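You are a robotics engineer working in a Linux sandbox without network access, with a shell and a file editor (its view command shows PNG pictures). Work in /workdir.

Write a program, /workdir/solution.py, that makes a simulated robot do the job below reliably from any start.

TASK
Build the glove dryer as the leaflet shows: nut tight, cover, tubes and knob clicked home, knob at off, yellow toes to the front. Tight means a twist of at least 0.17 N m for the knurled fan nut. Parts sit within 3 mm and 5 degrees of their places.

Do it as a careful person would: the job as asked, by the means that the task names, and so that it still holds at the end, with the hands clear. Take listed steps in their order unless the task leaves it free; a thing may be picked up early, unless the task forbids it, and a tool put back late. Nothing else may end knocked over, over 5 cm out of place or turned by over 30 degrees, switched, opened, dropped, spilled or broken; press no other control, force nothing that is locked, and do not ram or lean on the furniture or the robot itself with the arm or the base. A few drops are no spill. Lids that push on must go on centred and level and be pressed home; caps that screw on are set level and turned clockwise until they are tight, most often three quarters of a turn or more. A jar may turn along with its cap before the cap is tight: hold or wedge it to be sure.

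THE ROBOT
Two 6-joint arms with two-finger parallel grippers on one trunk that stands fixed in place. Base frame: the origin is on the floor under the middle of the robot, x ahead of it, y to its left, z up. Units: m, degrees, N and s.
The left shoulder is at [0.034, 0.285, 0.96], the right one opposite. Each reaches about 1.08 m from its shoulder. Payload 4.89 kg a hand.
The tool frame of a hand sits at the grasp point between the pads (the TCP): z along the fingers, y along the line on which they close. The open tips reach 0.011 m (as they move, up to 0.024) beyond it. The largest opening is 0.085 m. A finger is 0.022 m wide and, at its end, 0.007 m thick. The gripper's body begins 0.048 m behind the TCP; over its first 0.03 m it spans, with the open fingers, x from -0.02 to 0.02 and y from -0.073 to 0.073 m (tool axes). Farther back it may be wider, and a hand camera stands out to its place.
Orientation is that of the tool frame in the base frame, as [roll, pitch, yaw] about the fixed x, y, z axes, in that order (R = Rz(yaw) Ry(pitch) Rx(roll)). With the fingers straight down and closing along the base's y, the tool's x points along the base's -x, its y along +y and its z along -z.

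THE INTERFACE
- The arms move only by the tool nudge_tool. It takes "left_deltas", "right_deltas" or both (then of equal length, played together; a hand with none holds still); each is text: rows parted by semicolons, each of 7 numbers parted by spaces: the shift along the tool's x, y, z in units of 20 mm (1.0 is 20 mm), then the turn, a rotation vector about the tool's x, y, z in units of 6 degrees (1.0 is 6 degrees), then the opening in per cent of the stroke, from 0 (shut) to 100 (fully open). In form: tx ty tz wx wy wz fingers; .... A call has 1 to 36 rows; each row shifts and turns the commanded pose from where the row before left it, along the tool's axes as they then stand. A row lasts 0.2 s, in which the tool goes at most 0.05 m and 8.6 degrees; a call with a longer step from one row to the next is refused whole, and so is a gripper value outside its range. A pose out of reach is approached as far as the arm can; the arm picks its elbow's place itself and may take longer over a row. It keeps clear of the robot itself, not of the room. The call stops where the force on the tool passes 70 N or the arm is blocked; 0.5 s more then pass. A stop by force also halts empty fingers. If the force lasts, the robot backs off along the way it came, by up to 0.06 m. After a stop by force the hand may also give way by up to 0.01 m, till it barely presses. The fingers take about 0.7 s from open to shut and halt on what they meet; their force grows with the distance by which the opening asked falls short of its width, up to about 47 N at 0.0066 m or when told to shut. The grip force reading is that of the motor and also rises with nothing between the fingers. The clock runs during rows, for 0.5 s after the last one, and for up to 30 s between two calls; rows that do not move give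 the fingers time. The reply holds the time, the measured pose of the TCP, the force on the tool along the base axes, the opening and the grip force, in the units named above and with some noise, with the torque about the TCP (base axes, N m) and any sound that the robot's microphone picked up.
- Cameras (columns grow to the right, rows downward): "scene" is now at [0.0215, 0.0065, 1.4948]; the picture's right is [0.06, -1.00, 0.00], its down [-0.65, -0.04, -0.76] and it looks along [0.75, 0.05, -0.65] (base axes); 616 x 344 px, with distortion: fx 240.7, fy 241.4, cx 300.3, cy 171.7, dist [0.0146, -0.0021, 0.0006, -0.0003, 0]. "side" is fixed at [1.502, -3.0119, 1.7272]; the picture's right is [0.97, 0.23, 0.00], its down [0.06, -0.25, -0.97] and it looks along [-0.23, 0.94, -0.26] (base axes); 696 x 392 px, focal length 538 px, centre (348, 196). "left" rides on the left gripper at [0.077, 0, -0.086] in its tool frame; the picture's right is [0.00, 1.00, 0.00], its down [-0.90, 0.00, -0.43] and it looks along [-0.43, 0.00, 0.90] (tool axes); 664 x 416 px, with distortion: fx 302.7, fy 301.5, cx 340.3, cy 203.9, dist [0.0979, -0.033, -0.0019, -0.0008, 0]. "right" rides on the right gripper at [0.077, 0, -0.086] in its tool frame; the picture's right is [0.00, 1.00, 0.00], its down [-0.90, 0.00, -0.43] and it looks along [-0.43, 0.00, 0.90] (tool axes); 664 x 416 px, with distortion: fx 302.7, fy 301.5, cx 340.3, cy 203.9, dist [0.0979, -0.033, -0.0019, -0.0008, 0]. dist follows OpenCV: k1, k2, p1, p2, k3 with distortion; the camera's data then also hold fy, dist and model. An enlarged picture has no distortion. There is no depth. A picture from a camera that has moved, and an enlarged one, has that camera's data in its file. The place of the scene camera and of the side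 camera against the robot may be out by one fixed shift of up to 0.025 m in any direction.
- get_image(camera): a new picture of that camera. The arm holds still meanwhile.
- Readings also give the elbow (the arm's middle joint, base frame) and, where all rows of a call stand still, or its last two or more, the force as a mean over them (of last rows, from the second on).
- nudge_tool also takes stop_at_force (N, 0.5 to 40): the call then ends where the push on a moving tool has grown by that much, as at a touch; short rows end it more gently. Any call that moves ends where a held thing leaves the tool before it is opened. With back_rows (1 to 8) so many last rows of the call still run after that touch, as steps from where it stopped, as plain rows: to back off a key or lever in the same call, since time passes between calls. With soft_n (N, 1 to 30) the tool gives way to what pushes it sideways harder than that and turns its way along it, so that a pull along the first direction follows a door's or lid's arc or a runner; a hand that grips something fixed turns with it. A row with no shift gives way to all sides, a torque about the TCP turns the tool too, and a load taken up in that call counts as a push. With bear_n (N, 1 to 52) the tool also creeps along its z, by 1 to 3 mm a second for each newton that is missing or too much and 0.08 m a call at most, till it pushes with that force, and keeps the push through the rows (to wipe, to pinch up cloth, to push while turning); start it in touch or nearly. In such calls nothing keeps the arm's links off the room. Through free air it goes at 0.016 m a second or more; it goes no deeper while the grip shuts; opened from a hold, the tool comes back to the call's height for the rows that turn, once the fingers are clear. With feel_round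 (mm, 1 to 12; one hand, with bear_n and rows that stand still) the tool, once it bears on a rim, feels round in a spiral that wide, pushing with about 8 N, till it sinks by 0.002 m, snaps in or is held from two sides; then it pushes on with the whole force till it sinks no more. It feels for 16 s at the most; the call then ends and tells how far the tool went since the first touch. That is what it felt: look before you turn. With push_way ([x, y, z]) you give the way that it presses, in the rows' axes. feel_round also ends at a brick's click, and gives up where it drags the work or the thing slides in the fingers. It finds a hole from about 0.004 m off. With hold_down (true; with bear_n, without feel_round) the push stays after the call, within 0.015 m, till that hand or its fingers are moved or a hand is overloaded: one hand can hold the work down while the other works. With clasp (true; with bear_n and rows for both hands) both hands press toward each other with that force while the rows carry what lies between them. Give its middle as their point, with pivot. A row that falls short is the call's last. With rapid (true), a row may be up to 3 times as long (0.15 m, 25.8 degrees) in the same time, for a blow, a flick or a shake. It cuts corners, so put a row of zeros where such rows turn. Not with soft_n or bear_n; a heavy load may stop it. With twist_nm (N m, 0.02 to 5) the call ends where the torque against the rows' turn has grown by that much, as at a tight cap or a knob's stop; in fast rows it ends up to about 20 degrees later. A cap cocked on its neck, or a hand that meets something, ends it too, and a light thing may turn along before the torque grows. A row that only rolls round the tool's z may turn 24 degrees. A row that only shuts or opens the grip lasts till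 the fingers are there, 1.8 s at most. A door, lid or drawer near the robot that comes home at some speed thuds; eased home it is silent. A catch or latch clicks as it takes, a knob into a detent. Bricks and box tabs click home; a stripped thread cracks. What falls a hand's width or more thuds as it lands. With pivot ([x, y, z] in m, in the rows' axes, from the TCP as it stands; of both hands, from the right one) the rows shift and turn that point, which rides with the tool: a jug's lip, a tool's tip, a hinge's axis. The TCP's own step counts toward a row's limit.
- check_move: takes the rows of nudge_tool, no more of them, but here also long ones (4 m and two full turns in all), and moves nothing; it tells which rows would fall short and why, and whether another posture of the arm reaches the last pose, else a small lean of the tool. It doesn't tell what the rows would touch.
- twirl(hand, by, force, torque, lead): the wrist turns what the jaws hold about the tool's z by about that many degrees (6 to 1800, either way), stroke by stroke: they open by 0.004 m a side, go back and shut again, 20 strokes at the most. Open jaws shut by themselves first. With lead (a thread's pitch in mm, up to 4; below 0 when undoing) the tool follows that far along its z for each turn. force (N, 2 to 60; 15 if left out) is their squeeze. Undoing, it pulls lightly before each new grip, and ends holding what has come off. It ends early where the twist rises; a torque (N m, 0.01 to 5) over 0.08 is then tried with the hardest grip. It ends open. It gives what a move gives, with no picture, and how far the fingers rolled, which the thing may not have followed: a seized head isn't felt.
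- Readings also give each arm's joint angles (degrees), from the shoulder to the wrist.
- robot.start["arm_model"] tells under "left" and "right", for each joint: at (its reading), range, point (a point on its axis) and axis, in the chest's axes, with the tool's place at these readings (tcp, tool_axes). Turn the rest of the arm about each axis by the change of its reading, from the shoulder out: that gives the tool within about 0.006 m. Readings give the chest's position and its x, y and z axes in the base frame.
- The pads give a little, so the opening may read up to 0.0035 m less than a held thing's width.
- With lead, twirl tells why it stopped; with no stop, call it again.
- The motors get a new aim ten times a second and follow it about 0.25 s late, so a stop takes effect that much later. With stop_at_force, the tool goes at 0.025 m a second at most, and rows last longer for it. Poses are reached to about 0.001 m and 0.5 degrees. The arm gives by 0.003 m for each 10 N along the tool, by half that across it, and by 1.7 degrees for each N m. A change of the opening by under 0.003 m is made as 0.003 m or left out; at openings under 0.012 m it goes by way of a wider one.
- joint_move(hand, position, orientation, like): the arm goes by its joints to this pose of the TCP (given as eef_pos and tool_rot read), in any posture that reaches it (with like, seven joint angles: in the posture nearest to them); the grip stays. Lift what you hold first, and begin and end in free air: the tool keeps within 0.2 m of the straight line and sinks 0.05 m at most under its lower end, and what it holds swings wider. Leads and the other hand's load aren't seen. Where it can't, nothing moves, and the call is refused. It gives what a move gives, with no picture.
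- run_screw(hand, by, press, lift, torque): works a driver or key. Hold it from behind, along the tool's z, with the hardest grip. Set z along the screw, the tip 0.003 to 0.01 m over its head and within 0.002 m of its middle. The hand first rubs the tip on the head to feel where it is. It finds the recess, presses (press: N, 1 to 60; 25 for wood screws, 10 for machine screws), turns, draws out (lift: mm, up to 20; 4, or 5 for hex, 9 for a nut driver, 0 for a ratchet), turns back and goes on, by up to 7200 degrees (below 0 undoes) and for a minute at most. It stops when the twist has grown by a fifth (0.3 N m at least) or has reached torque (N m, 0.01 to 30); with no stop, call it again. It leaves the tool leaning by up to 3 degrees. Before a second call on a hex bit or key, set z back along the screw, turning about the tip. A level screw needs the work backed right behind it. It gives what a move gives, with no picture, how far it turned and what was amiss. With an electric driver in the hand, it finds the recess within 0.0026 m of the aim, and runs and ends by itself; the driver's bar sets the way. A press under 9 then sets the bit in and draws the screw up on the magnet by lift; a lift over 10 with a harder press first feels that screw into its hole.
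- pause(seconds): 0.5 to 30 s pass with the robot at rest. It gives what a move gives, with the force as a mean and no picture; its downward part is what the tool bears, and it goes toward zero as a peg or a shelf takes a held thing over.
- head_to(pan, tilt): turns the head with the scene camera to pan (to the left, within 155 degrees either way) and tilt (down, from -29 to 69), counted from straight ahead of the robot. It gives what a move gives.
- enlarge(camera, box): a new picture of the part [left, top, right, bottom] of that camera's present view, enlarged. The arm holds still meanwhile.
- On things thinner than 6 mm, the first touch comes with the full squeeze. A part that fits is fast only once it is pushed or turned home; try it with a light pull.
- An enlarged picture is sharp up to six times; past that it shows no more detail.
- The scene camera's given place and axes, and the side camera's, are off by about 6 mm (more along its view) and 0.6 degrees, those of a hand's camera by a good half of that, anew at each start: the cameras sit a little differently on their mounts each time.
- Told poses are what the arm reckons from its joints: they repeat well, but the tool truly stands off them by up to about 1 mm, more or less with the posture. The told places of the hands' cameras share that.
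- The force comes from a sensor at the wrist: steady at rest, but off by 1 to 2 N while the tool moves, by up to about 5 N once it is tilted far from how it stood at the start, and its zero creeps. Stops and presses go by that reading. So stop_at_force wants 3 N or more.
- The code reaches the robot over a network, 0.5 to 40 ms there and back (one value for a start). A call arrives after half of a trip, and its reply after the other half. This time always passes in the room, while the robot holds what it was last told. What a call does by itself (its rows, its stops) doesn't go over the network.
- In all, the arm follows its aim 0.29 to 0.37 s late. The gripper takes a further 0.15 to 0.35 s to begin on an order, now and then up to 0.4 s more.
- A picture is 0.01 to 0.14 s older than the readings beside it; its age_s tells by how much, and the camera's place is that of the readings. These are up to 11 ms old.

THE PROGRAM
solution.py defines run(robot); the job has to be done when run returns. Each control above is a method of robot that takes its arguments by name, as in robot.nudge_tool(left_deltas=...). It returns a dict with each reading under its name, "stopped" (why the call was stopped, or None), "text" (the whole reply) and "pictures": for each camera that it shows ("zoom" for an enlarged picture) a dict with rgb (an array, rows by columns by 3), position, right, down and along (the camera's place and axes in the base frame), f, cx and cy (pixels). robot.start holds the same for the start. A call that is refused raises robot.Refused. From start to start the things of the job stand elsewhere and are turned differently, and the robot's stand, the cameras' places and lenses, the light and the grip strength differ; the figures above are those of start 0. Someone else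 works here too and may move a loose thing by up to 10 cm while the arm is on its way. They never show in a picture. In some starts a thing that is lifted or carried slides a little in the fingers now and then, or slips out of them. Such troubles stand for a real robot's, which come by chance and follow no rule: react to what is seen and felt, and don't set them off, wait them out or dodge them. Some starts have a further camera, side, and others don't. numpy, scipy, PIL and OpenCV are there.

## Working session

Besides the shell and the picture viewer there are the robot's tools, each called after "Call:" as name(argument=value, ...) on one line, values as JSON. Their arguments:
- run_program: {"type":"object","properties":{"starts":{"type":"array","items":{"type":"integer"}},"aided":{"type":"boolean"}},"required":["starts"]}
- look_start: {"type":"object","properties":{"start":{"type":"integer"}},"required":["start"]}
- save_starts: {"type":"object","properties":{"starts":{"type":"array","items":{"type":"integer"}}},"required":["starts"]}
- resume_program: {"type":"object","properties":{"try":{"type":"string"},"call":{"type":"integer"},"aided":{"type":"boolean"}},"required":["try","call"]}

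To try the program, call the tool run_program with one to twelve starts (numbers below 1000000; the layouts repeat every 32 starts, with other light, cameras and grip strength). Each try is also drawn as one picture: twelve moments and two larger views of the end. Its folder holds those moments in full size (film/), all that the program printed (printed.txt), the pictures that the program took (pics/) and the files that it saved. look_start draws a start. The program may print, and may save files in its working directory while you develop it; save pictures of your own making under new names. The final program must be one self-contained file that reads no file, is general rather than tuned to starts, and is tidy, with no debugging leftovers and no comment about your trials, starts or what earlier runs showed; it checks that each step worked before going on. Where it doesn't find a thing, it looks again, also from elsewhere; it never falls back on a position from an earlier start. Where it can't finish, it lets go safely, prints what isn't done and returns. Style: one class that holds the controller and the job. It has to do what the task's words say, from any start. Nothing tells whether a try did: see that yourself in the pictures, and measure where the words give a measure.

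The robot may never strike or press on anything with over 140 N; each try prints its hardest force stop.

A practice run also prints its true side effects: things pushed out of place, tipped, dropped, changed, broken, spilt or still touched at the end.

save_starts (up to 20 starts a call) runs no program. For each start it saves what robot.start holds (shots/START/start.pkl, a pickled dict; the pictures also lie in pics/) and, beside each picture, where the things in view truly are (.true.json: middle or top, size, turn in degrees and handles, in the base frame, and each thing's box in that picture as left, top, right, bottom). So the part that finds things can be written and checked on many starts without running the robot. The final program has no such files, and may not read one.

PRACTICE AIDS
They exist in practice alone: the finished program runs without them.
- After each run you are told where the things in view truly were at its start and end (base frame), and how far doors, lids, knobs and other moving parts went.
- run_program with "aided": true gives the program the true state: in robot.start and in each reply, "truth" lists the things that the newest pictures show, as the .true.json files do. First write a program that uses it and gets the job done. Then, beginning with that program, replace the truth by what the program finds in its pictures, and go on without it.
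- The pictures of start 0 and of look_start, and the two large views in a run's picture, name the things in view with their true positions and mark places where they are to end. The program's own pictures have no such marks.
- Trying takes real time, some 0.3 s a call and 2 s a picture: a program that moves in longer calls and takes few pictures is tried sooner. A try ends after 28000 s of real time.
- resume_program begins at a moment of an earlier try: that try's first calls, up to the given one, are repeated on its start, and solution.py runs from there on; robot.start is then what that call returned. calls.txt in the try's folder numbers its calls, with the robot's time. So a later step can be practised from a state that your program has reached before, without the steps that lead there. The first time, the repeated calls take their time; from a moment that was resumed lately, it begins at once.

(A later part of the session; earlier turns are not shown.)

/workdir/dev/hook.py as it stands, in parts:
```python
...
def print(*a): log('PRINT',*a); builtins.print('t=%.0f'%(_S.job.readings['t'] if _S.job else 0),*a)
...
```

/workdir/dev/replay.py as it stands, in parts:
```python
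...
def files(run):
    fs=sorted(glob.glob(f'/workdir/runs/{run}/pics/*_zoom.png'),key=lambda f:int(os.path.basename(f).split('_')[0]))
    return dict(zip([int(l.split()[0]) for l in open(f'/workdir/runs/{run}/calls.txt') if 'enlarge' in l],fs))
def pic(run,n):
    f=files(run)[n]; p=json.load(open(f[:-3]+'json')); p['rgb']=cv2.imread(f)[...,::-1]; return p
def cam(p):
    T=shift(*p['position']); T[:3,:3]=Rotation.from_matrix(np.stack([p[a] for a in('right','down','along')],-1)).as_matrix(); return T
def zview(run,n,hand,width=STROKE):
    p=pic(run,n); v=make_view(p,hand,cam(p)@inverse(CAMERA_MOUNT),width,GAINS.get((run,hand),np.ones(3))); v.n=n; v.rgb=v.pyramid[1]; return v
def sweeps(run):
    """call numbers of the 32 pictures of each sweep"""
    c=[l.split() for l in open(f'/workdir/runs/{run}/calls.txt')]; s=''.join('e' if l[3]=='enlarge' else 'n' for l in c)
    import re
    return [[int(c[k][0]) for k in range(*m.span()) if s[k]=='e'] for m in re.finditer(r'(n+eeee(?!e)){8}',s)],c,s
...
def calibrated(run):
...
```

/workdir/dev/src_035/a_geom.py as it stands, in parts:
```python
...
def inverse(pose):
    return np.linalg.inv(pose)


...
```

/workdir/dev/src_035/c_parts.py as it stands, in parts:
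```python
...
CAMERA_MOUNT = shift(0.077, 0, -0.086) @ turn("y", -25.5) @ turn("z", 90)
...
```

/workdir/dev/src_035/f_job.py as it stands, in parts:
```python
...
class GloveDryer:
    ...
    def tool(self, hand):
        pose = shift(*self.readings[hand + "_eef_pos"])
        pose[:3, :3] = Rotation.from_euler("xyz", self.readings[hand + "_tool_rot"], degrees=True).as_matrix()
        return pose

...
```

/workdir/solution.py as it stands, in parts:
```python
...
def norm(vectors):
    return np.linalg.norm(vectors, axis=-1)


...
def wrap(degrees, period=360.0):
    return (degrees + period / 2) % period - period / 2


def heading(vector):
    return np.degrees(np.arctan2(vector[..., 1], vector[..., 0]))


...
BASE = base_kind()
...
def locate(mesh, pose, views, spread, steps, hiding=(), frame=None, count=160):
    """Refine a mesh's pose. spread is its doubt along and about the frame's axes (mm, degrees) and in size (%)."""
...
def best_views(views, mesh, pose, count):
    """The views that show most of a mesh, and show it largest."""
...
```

```bash
cd /workdir && cmp solution.py dev/cand_035.py && cmp solution.py runs/036_start2051/solution.py && cp solution.py dev/final_036.py && echo same; for s in 2050 2051; do ls runs/036_start$s/film | tr '\n' ' '; echo; done; cat > /tmp/t6.py <<'EOF'
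exec(open('/workdir/dev/replay.py').read())
for run in ('036_start2051','036_start2050'):
    S,V,B,M=calibrated(run); c=sweeps(run)[1]
    print(run,'base first seen',B[:2,3],'%.1f'%heading(B[:3,0]),'sweeps at',[c[x[0]-1][1] for x in S])
    pose=B; last=None
    for n in sorted(files(run)):
        if n<=S[0][-1]: continue
        p=pic(run,n); hand='left' if p['position'][1]>0.05 else 'right'
        side=[f for f in [files(run)[n]]][0]
        v=zview(run,n,hand); v.pose=v.told@M[hand]
        if not best_views([v],BASE.mesh,pose,1): continue
        r=max((locate(BASE.mesh,pose,[v],sp,st,count=300) for sp,st in (([2,2,0,0,0,1,0],(2,1,1)),([20,20,0,0,0,5,0],(8,8,4,4,2,1)))),key=lambda r:r.support)
        if r.support>.4 and r.seen>80:
            d=norm((r.pose-pose)[:2,3]); a=abs(wrap(heading(r.pose[:3,0])-heading(pose[:3,0])))
            if d>.005 or a>2: print('  call',n,c[n-1][1],'s',hand,r.pose[:2,3],'%.1f'%heading(r.pose[:3,0]),'support %.2f'%r.support,'(before: call',last,')'); pose=r.pose
            last=n
EOF
timeout 550 python3 /tmp/t6.py
```

```text
same
00_0s.png 01_27s.png 02_71s.png 03_101s.png 04_130s.png 05_318s.png 06_413s.png 07_512s.png 08_638s.png 09_785s.png 10_968s.png 11_1147s.png 
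00_0s.png 01_27s.png 02_77s.png 03_101s.png 04_138s.png 05_177s.png 06_385s.png 07_488s.png 08_606s.png 09_750s.png 10_1002s.png 11_1231s.png 
036_start2051 base first seen [ 0.8706 -0.1743] -90.0 sweeps at ['1.4', '108.5', '698.9', '1216.7']
  call 45 24.9 s right [ 0.8729 -0.1688] -90.2 support 0.65 (before: call 42 )
  call 53 38.8 s right [ 0.8686 -0.1749] -90.1 support 0.66 (before: call 50 )
  call 92 110.7 s right [ 0.8693 -0.2183] -89.2 support 0.64 (before: call 61 )
  call 325 701.0 s left [ 0.8585 -0.2165] -92.5 support 0.49 (before: call 308 )
036_start2050 base first seen [ 0.8813 -0.2156] -45.0 sweeps at ['1.9', '498.0', '597.5', '1088.8', '1132.4']
```

View /workdir/runs/036_start2051/film.png

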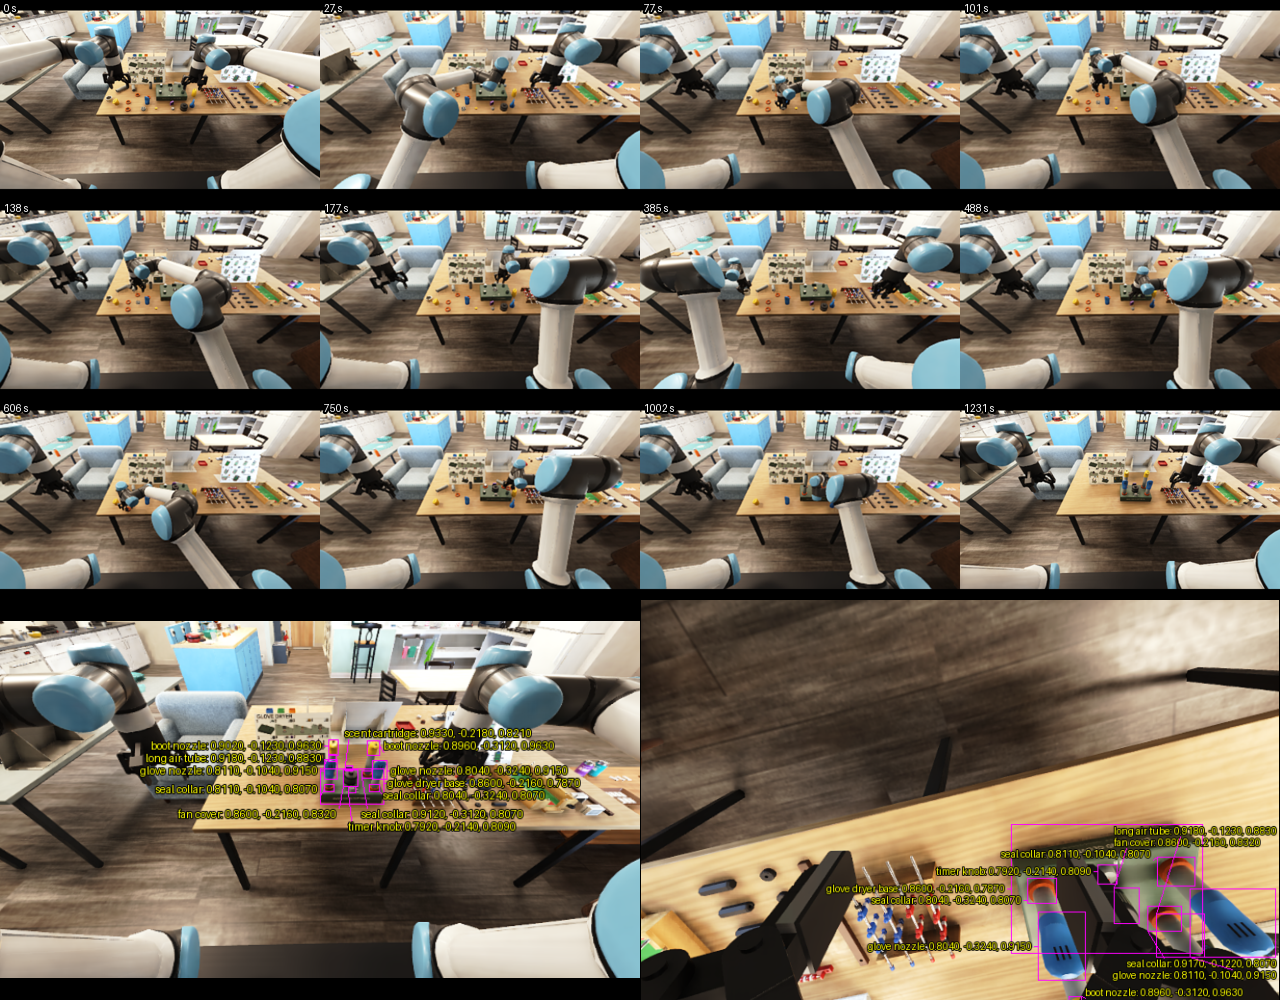

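View /workdir/runs/036_start2050/film.png

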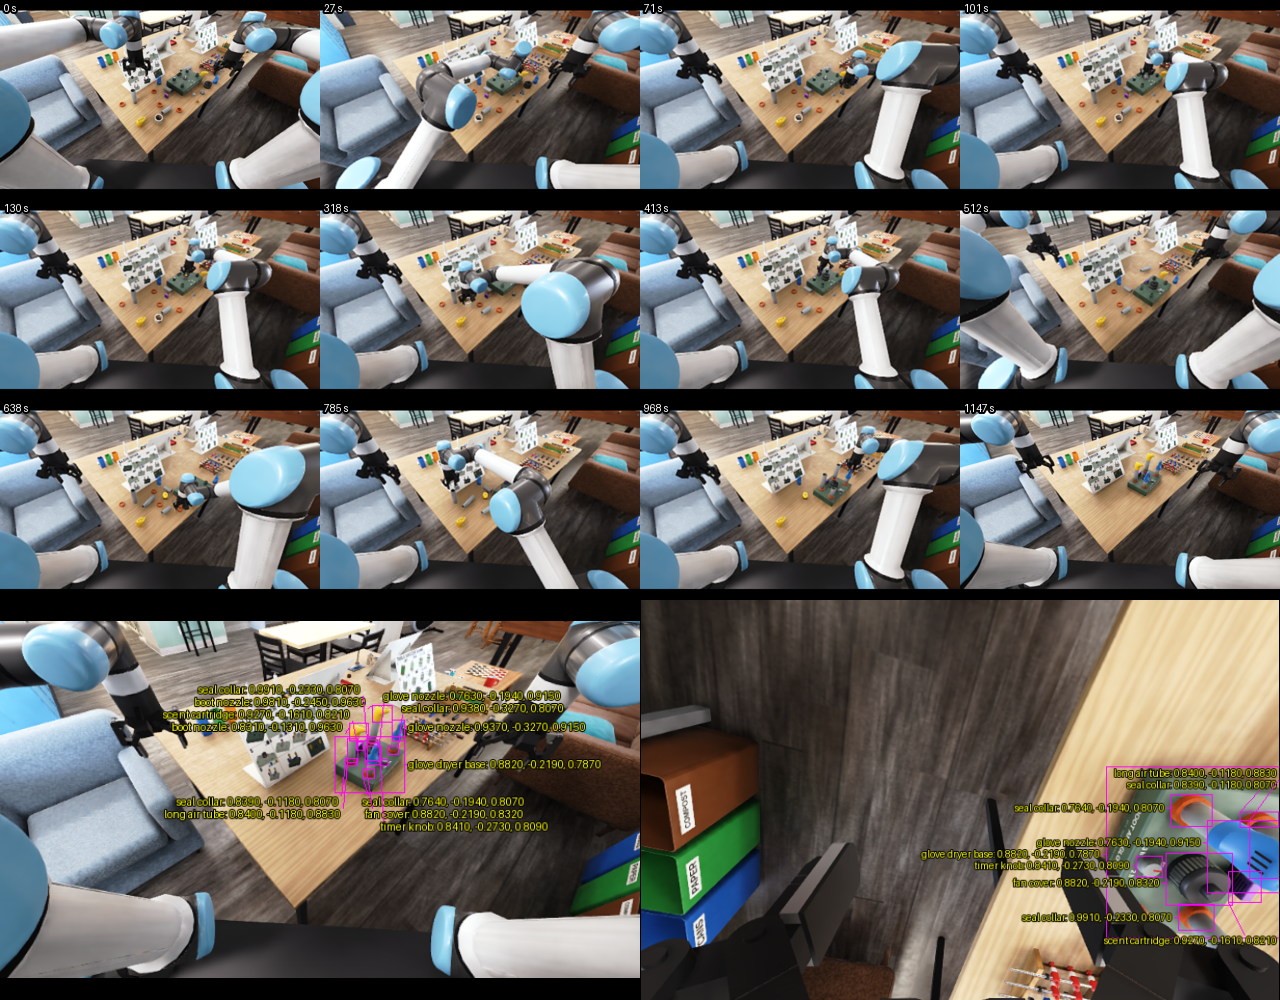

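```bash
cd /workdir && sed -n '58,84p;300,322p' runs/036_start2051/calls.txt | tr '\n' ';'; cat > /tmp/t7.py <<'EOF'
exec(open('/workdir/dev/replay.py').read())
run='036_start2051'; ims=[]
c=sweeps(run)[1]
for n in [n for n in sorted(files(run)) if 58<=n<=82 or 300<=n<=316]:
    p=pic(run,n); tool=cam(p)@inverse(CAMERA_MOUNT); print(n,c[n-1][1],'tool',tool[:3,3],'f %.0f'%p['f'])
    im=cv2.resize(np.ascontiguousarray(p['rgb'][...,::-1]),(480,300)); cv2.putText(im,'%d %ss'%(n,c[n-1][1]),(5,20),0,.7,(0,0,255),2); ims.append(im)
ims=ims[:12]; ims+=[ims[0]*0]*(-len(ims)%3)
cv2.imwrite('/tmp/b2051.png',np.vstack([np.hstack(ims[i:i+3]) for i in range(0,len(ims),3)]))
EOF
echo; python3 /tmp/t7.py
```

```text
58 44.1 s nudge_tool;59 44.1 s enlarge;60 47.1 s nudge_tool;61 47.1 s enlarge;62 70.7 s nudge_tool;63 70.7 s enlarge;64 71.7 s nudge_tool;65 73.2 s nudge_tool;66 75.2 s nudge_tool;67 76.7 s nudge_tool;68 79.3 s nudge_tool;69 81.8 s nudge_tool;70 81.9 s enlarge;71 84.6 s nudge_tool;72 88.5 s nudge_tool;73 89.8 s nudge_tool;74 90.9 s nudge_tool;75 91.0 s enlarge;76 93.3 s nudge_tool;77 95.9 s nudge_tool;78 97.8 s nudge_tool;79 99.7 s nudge_tool;80 101.3 s nudge_tool;81 105.2 s nudge_tool;82 106.1 s nudge_tool;83 108.4 s nudge_tool;84 108.5 s enlarge;300 650.5 s nudge_tool;301 652.3 s nudge_tool;302 652.4 s enlarge;303 654.5 s nudge_tool;304 659.8 s nudge_tool;305 661.5 s nudge_tool;306 663.2 s nudge_tool;307 665.2 s nudge_tool;308 665.2 s enlarge;309 675.2 s nudge_tool;310 676.7 s nudge_tool;311 676.7 s enlarge;312 677.7 s nudge_tool;313 680.9 s nudge_tool;314 682.8 s nudge_tool;315 684.5 s nudge_tool;316 689.1 s nudge_tool;317 691.9 s nudge_tool;318 696.5 s nudge_tool;319 698.8 s nudge_tool;320 698.9 s enlarge;321 698.9 s enlarge;322 699.0 s enlarge;
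59 44.1 tool [ 0.786  -0.2841  1.0023] f 524
61 47.1 tool [ 0.8692 -0.2383  1.0363] f 524
63 70.7 tool [0.6658 0.0925 0.8226] f 312
70 81.9 tool [ 0.8699 -0.1741  0.8926] f 312
75 91.0 tool [0.7474 0.148  0.8083] f 312
302 652.4 tool [ 0.9243 -0.312   0.8888] f 312
308 665.2 tool [ 0.9235 -0.3123  0.8843] f 312
311 676.7 tool [ 1.0146 -0.2855  0.8432] f 312
```

View /tmp/b2051.png

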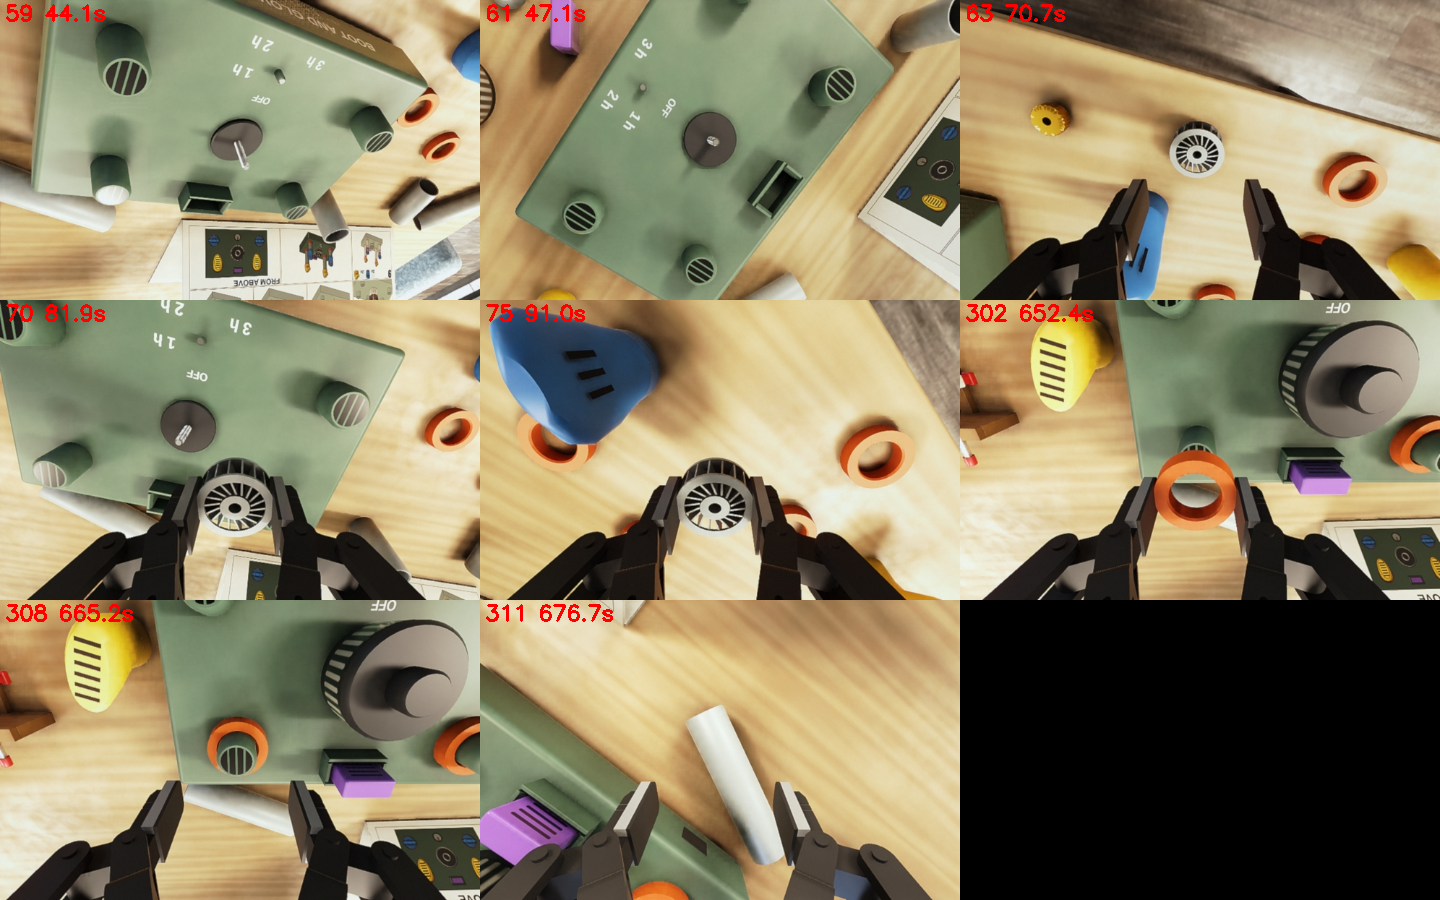

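```bash
cd /workdir && for r in runs/035_* runs/036_*; do cmp -s solution.py $r/solution.py || echo differs $r; done; echo "tries with this file: $(ls -d runs/035_* runs/036_* | wc -l), built: $(cat runs/035_*/printed.txt runs/036_*/printed.txt | grep -c 'is built')"; echo "slips: $(cat runs/035_*/printed.txt runs/036_*/printed.txt | grep -c slipped) in $(grep -l slipped runs/035_*/printed.txt runs/036_*/printed.txt | wc -l) tries"; cat runs/035_*/printed.txt runs/036_*/printed.txt | grep -v 'slipped\|is built' | sort | uniq -c; sed -n 1,32p solution.py; echo ---; grep -n -i "open(\|pickle\|truth\|imwrite\|imread\|debug\|todo\|trial\|practice" solution.py; grep -n "print(" solution.py; grep -n "^class " solution.py; awk 'length>120' solution.py | wc -l; python3 -c "import solution; print(solution.run)"
```

```text
tries with this file: 20, built: 20
slips: 10 in 8 tries
      1 trying again, as the base is not where it was
      1 trying again, as the boot nozzle is not where it was seen
      1 trying again, as the boot nozzle lies otherwise than it seemed
      1 trying again, as the cartridge does not come free
      1 trying again, as the cartridge does not sit right
      2 trying again, as the filter is not where it was seen
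      1 trying again, as the fingers did not close on the cartridge as they should
      1 trying again, as the fingers did not close on the glove nozzle as they should
      1 trying again, as the glove nozzle lies otherwise than it seemed
      1 trying again, as the long tube sits awkwardly in the fingers
"""Builds the glove dryer as its leaflet shows.

The hand cameras survey the table, and meshes of the parts are fitted to the pictures. Each part is then
picked with a planned grip, measured in the fingers, lowered into its place by feel, seated, and checked.
"""
import functools
import itertools
from types import SimpleNamespace as Record

import cv2
import numpy as np
from scipy.spatial.transform import Rotation

MM = 0.001
HANDS = ("left", "right")


# --------------------------------------------------------------------------------------
# Poses: 4 x 4 matrices, angles in degrees. Most functions also take stacks of them.
# --------------------------------------------------------------------------------------

def shift(x=0.0, y=0.0, z=0.0):
    x, y, z = np.broadcast_arrays(x, y, z)
    pose = np.tile(np.eye(4), x.shape + (1, 1))
    pose[..., :3, 3] = np.stack([x, y, z], -1)
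    return pose


def turn(axis, degrees):
    angle = np.radians(degrees)
    i, j = {"x": (1, 2), "y": (2, 0), "z": (0, 1)}[axis]
    pose = np.tile(np.eye(4), np.shape(angle) + (1, 1))
---
2129:                print("trying again, as", trouble)
2146:                print("withdrawing:", trouble)
2158:            print("the glove dryer is built")
2161:            print(f"stopped, as {reason}; not done:", ", ".join(not_done))
1422:class Setback(Exception):
1426:class Lost(Setback):
1430:class Stuck(Exception):
1434:class GloveDryer:
0
<function run at 0x7fbb0cb676a0>
```

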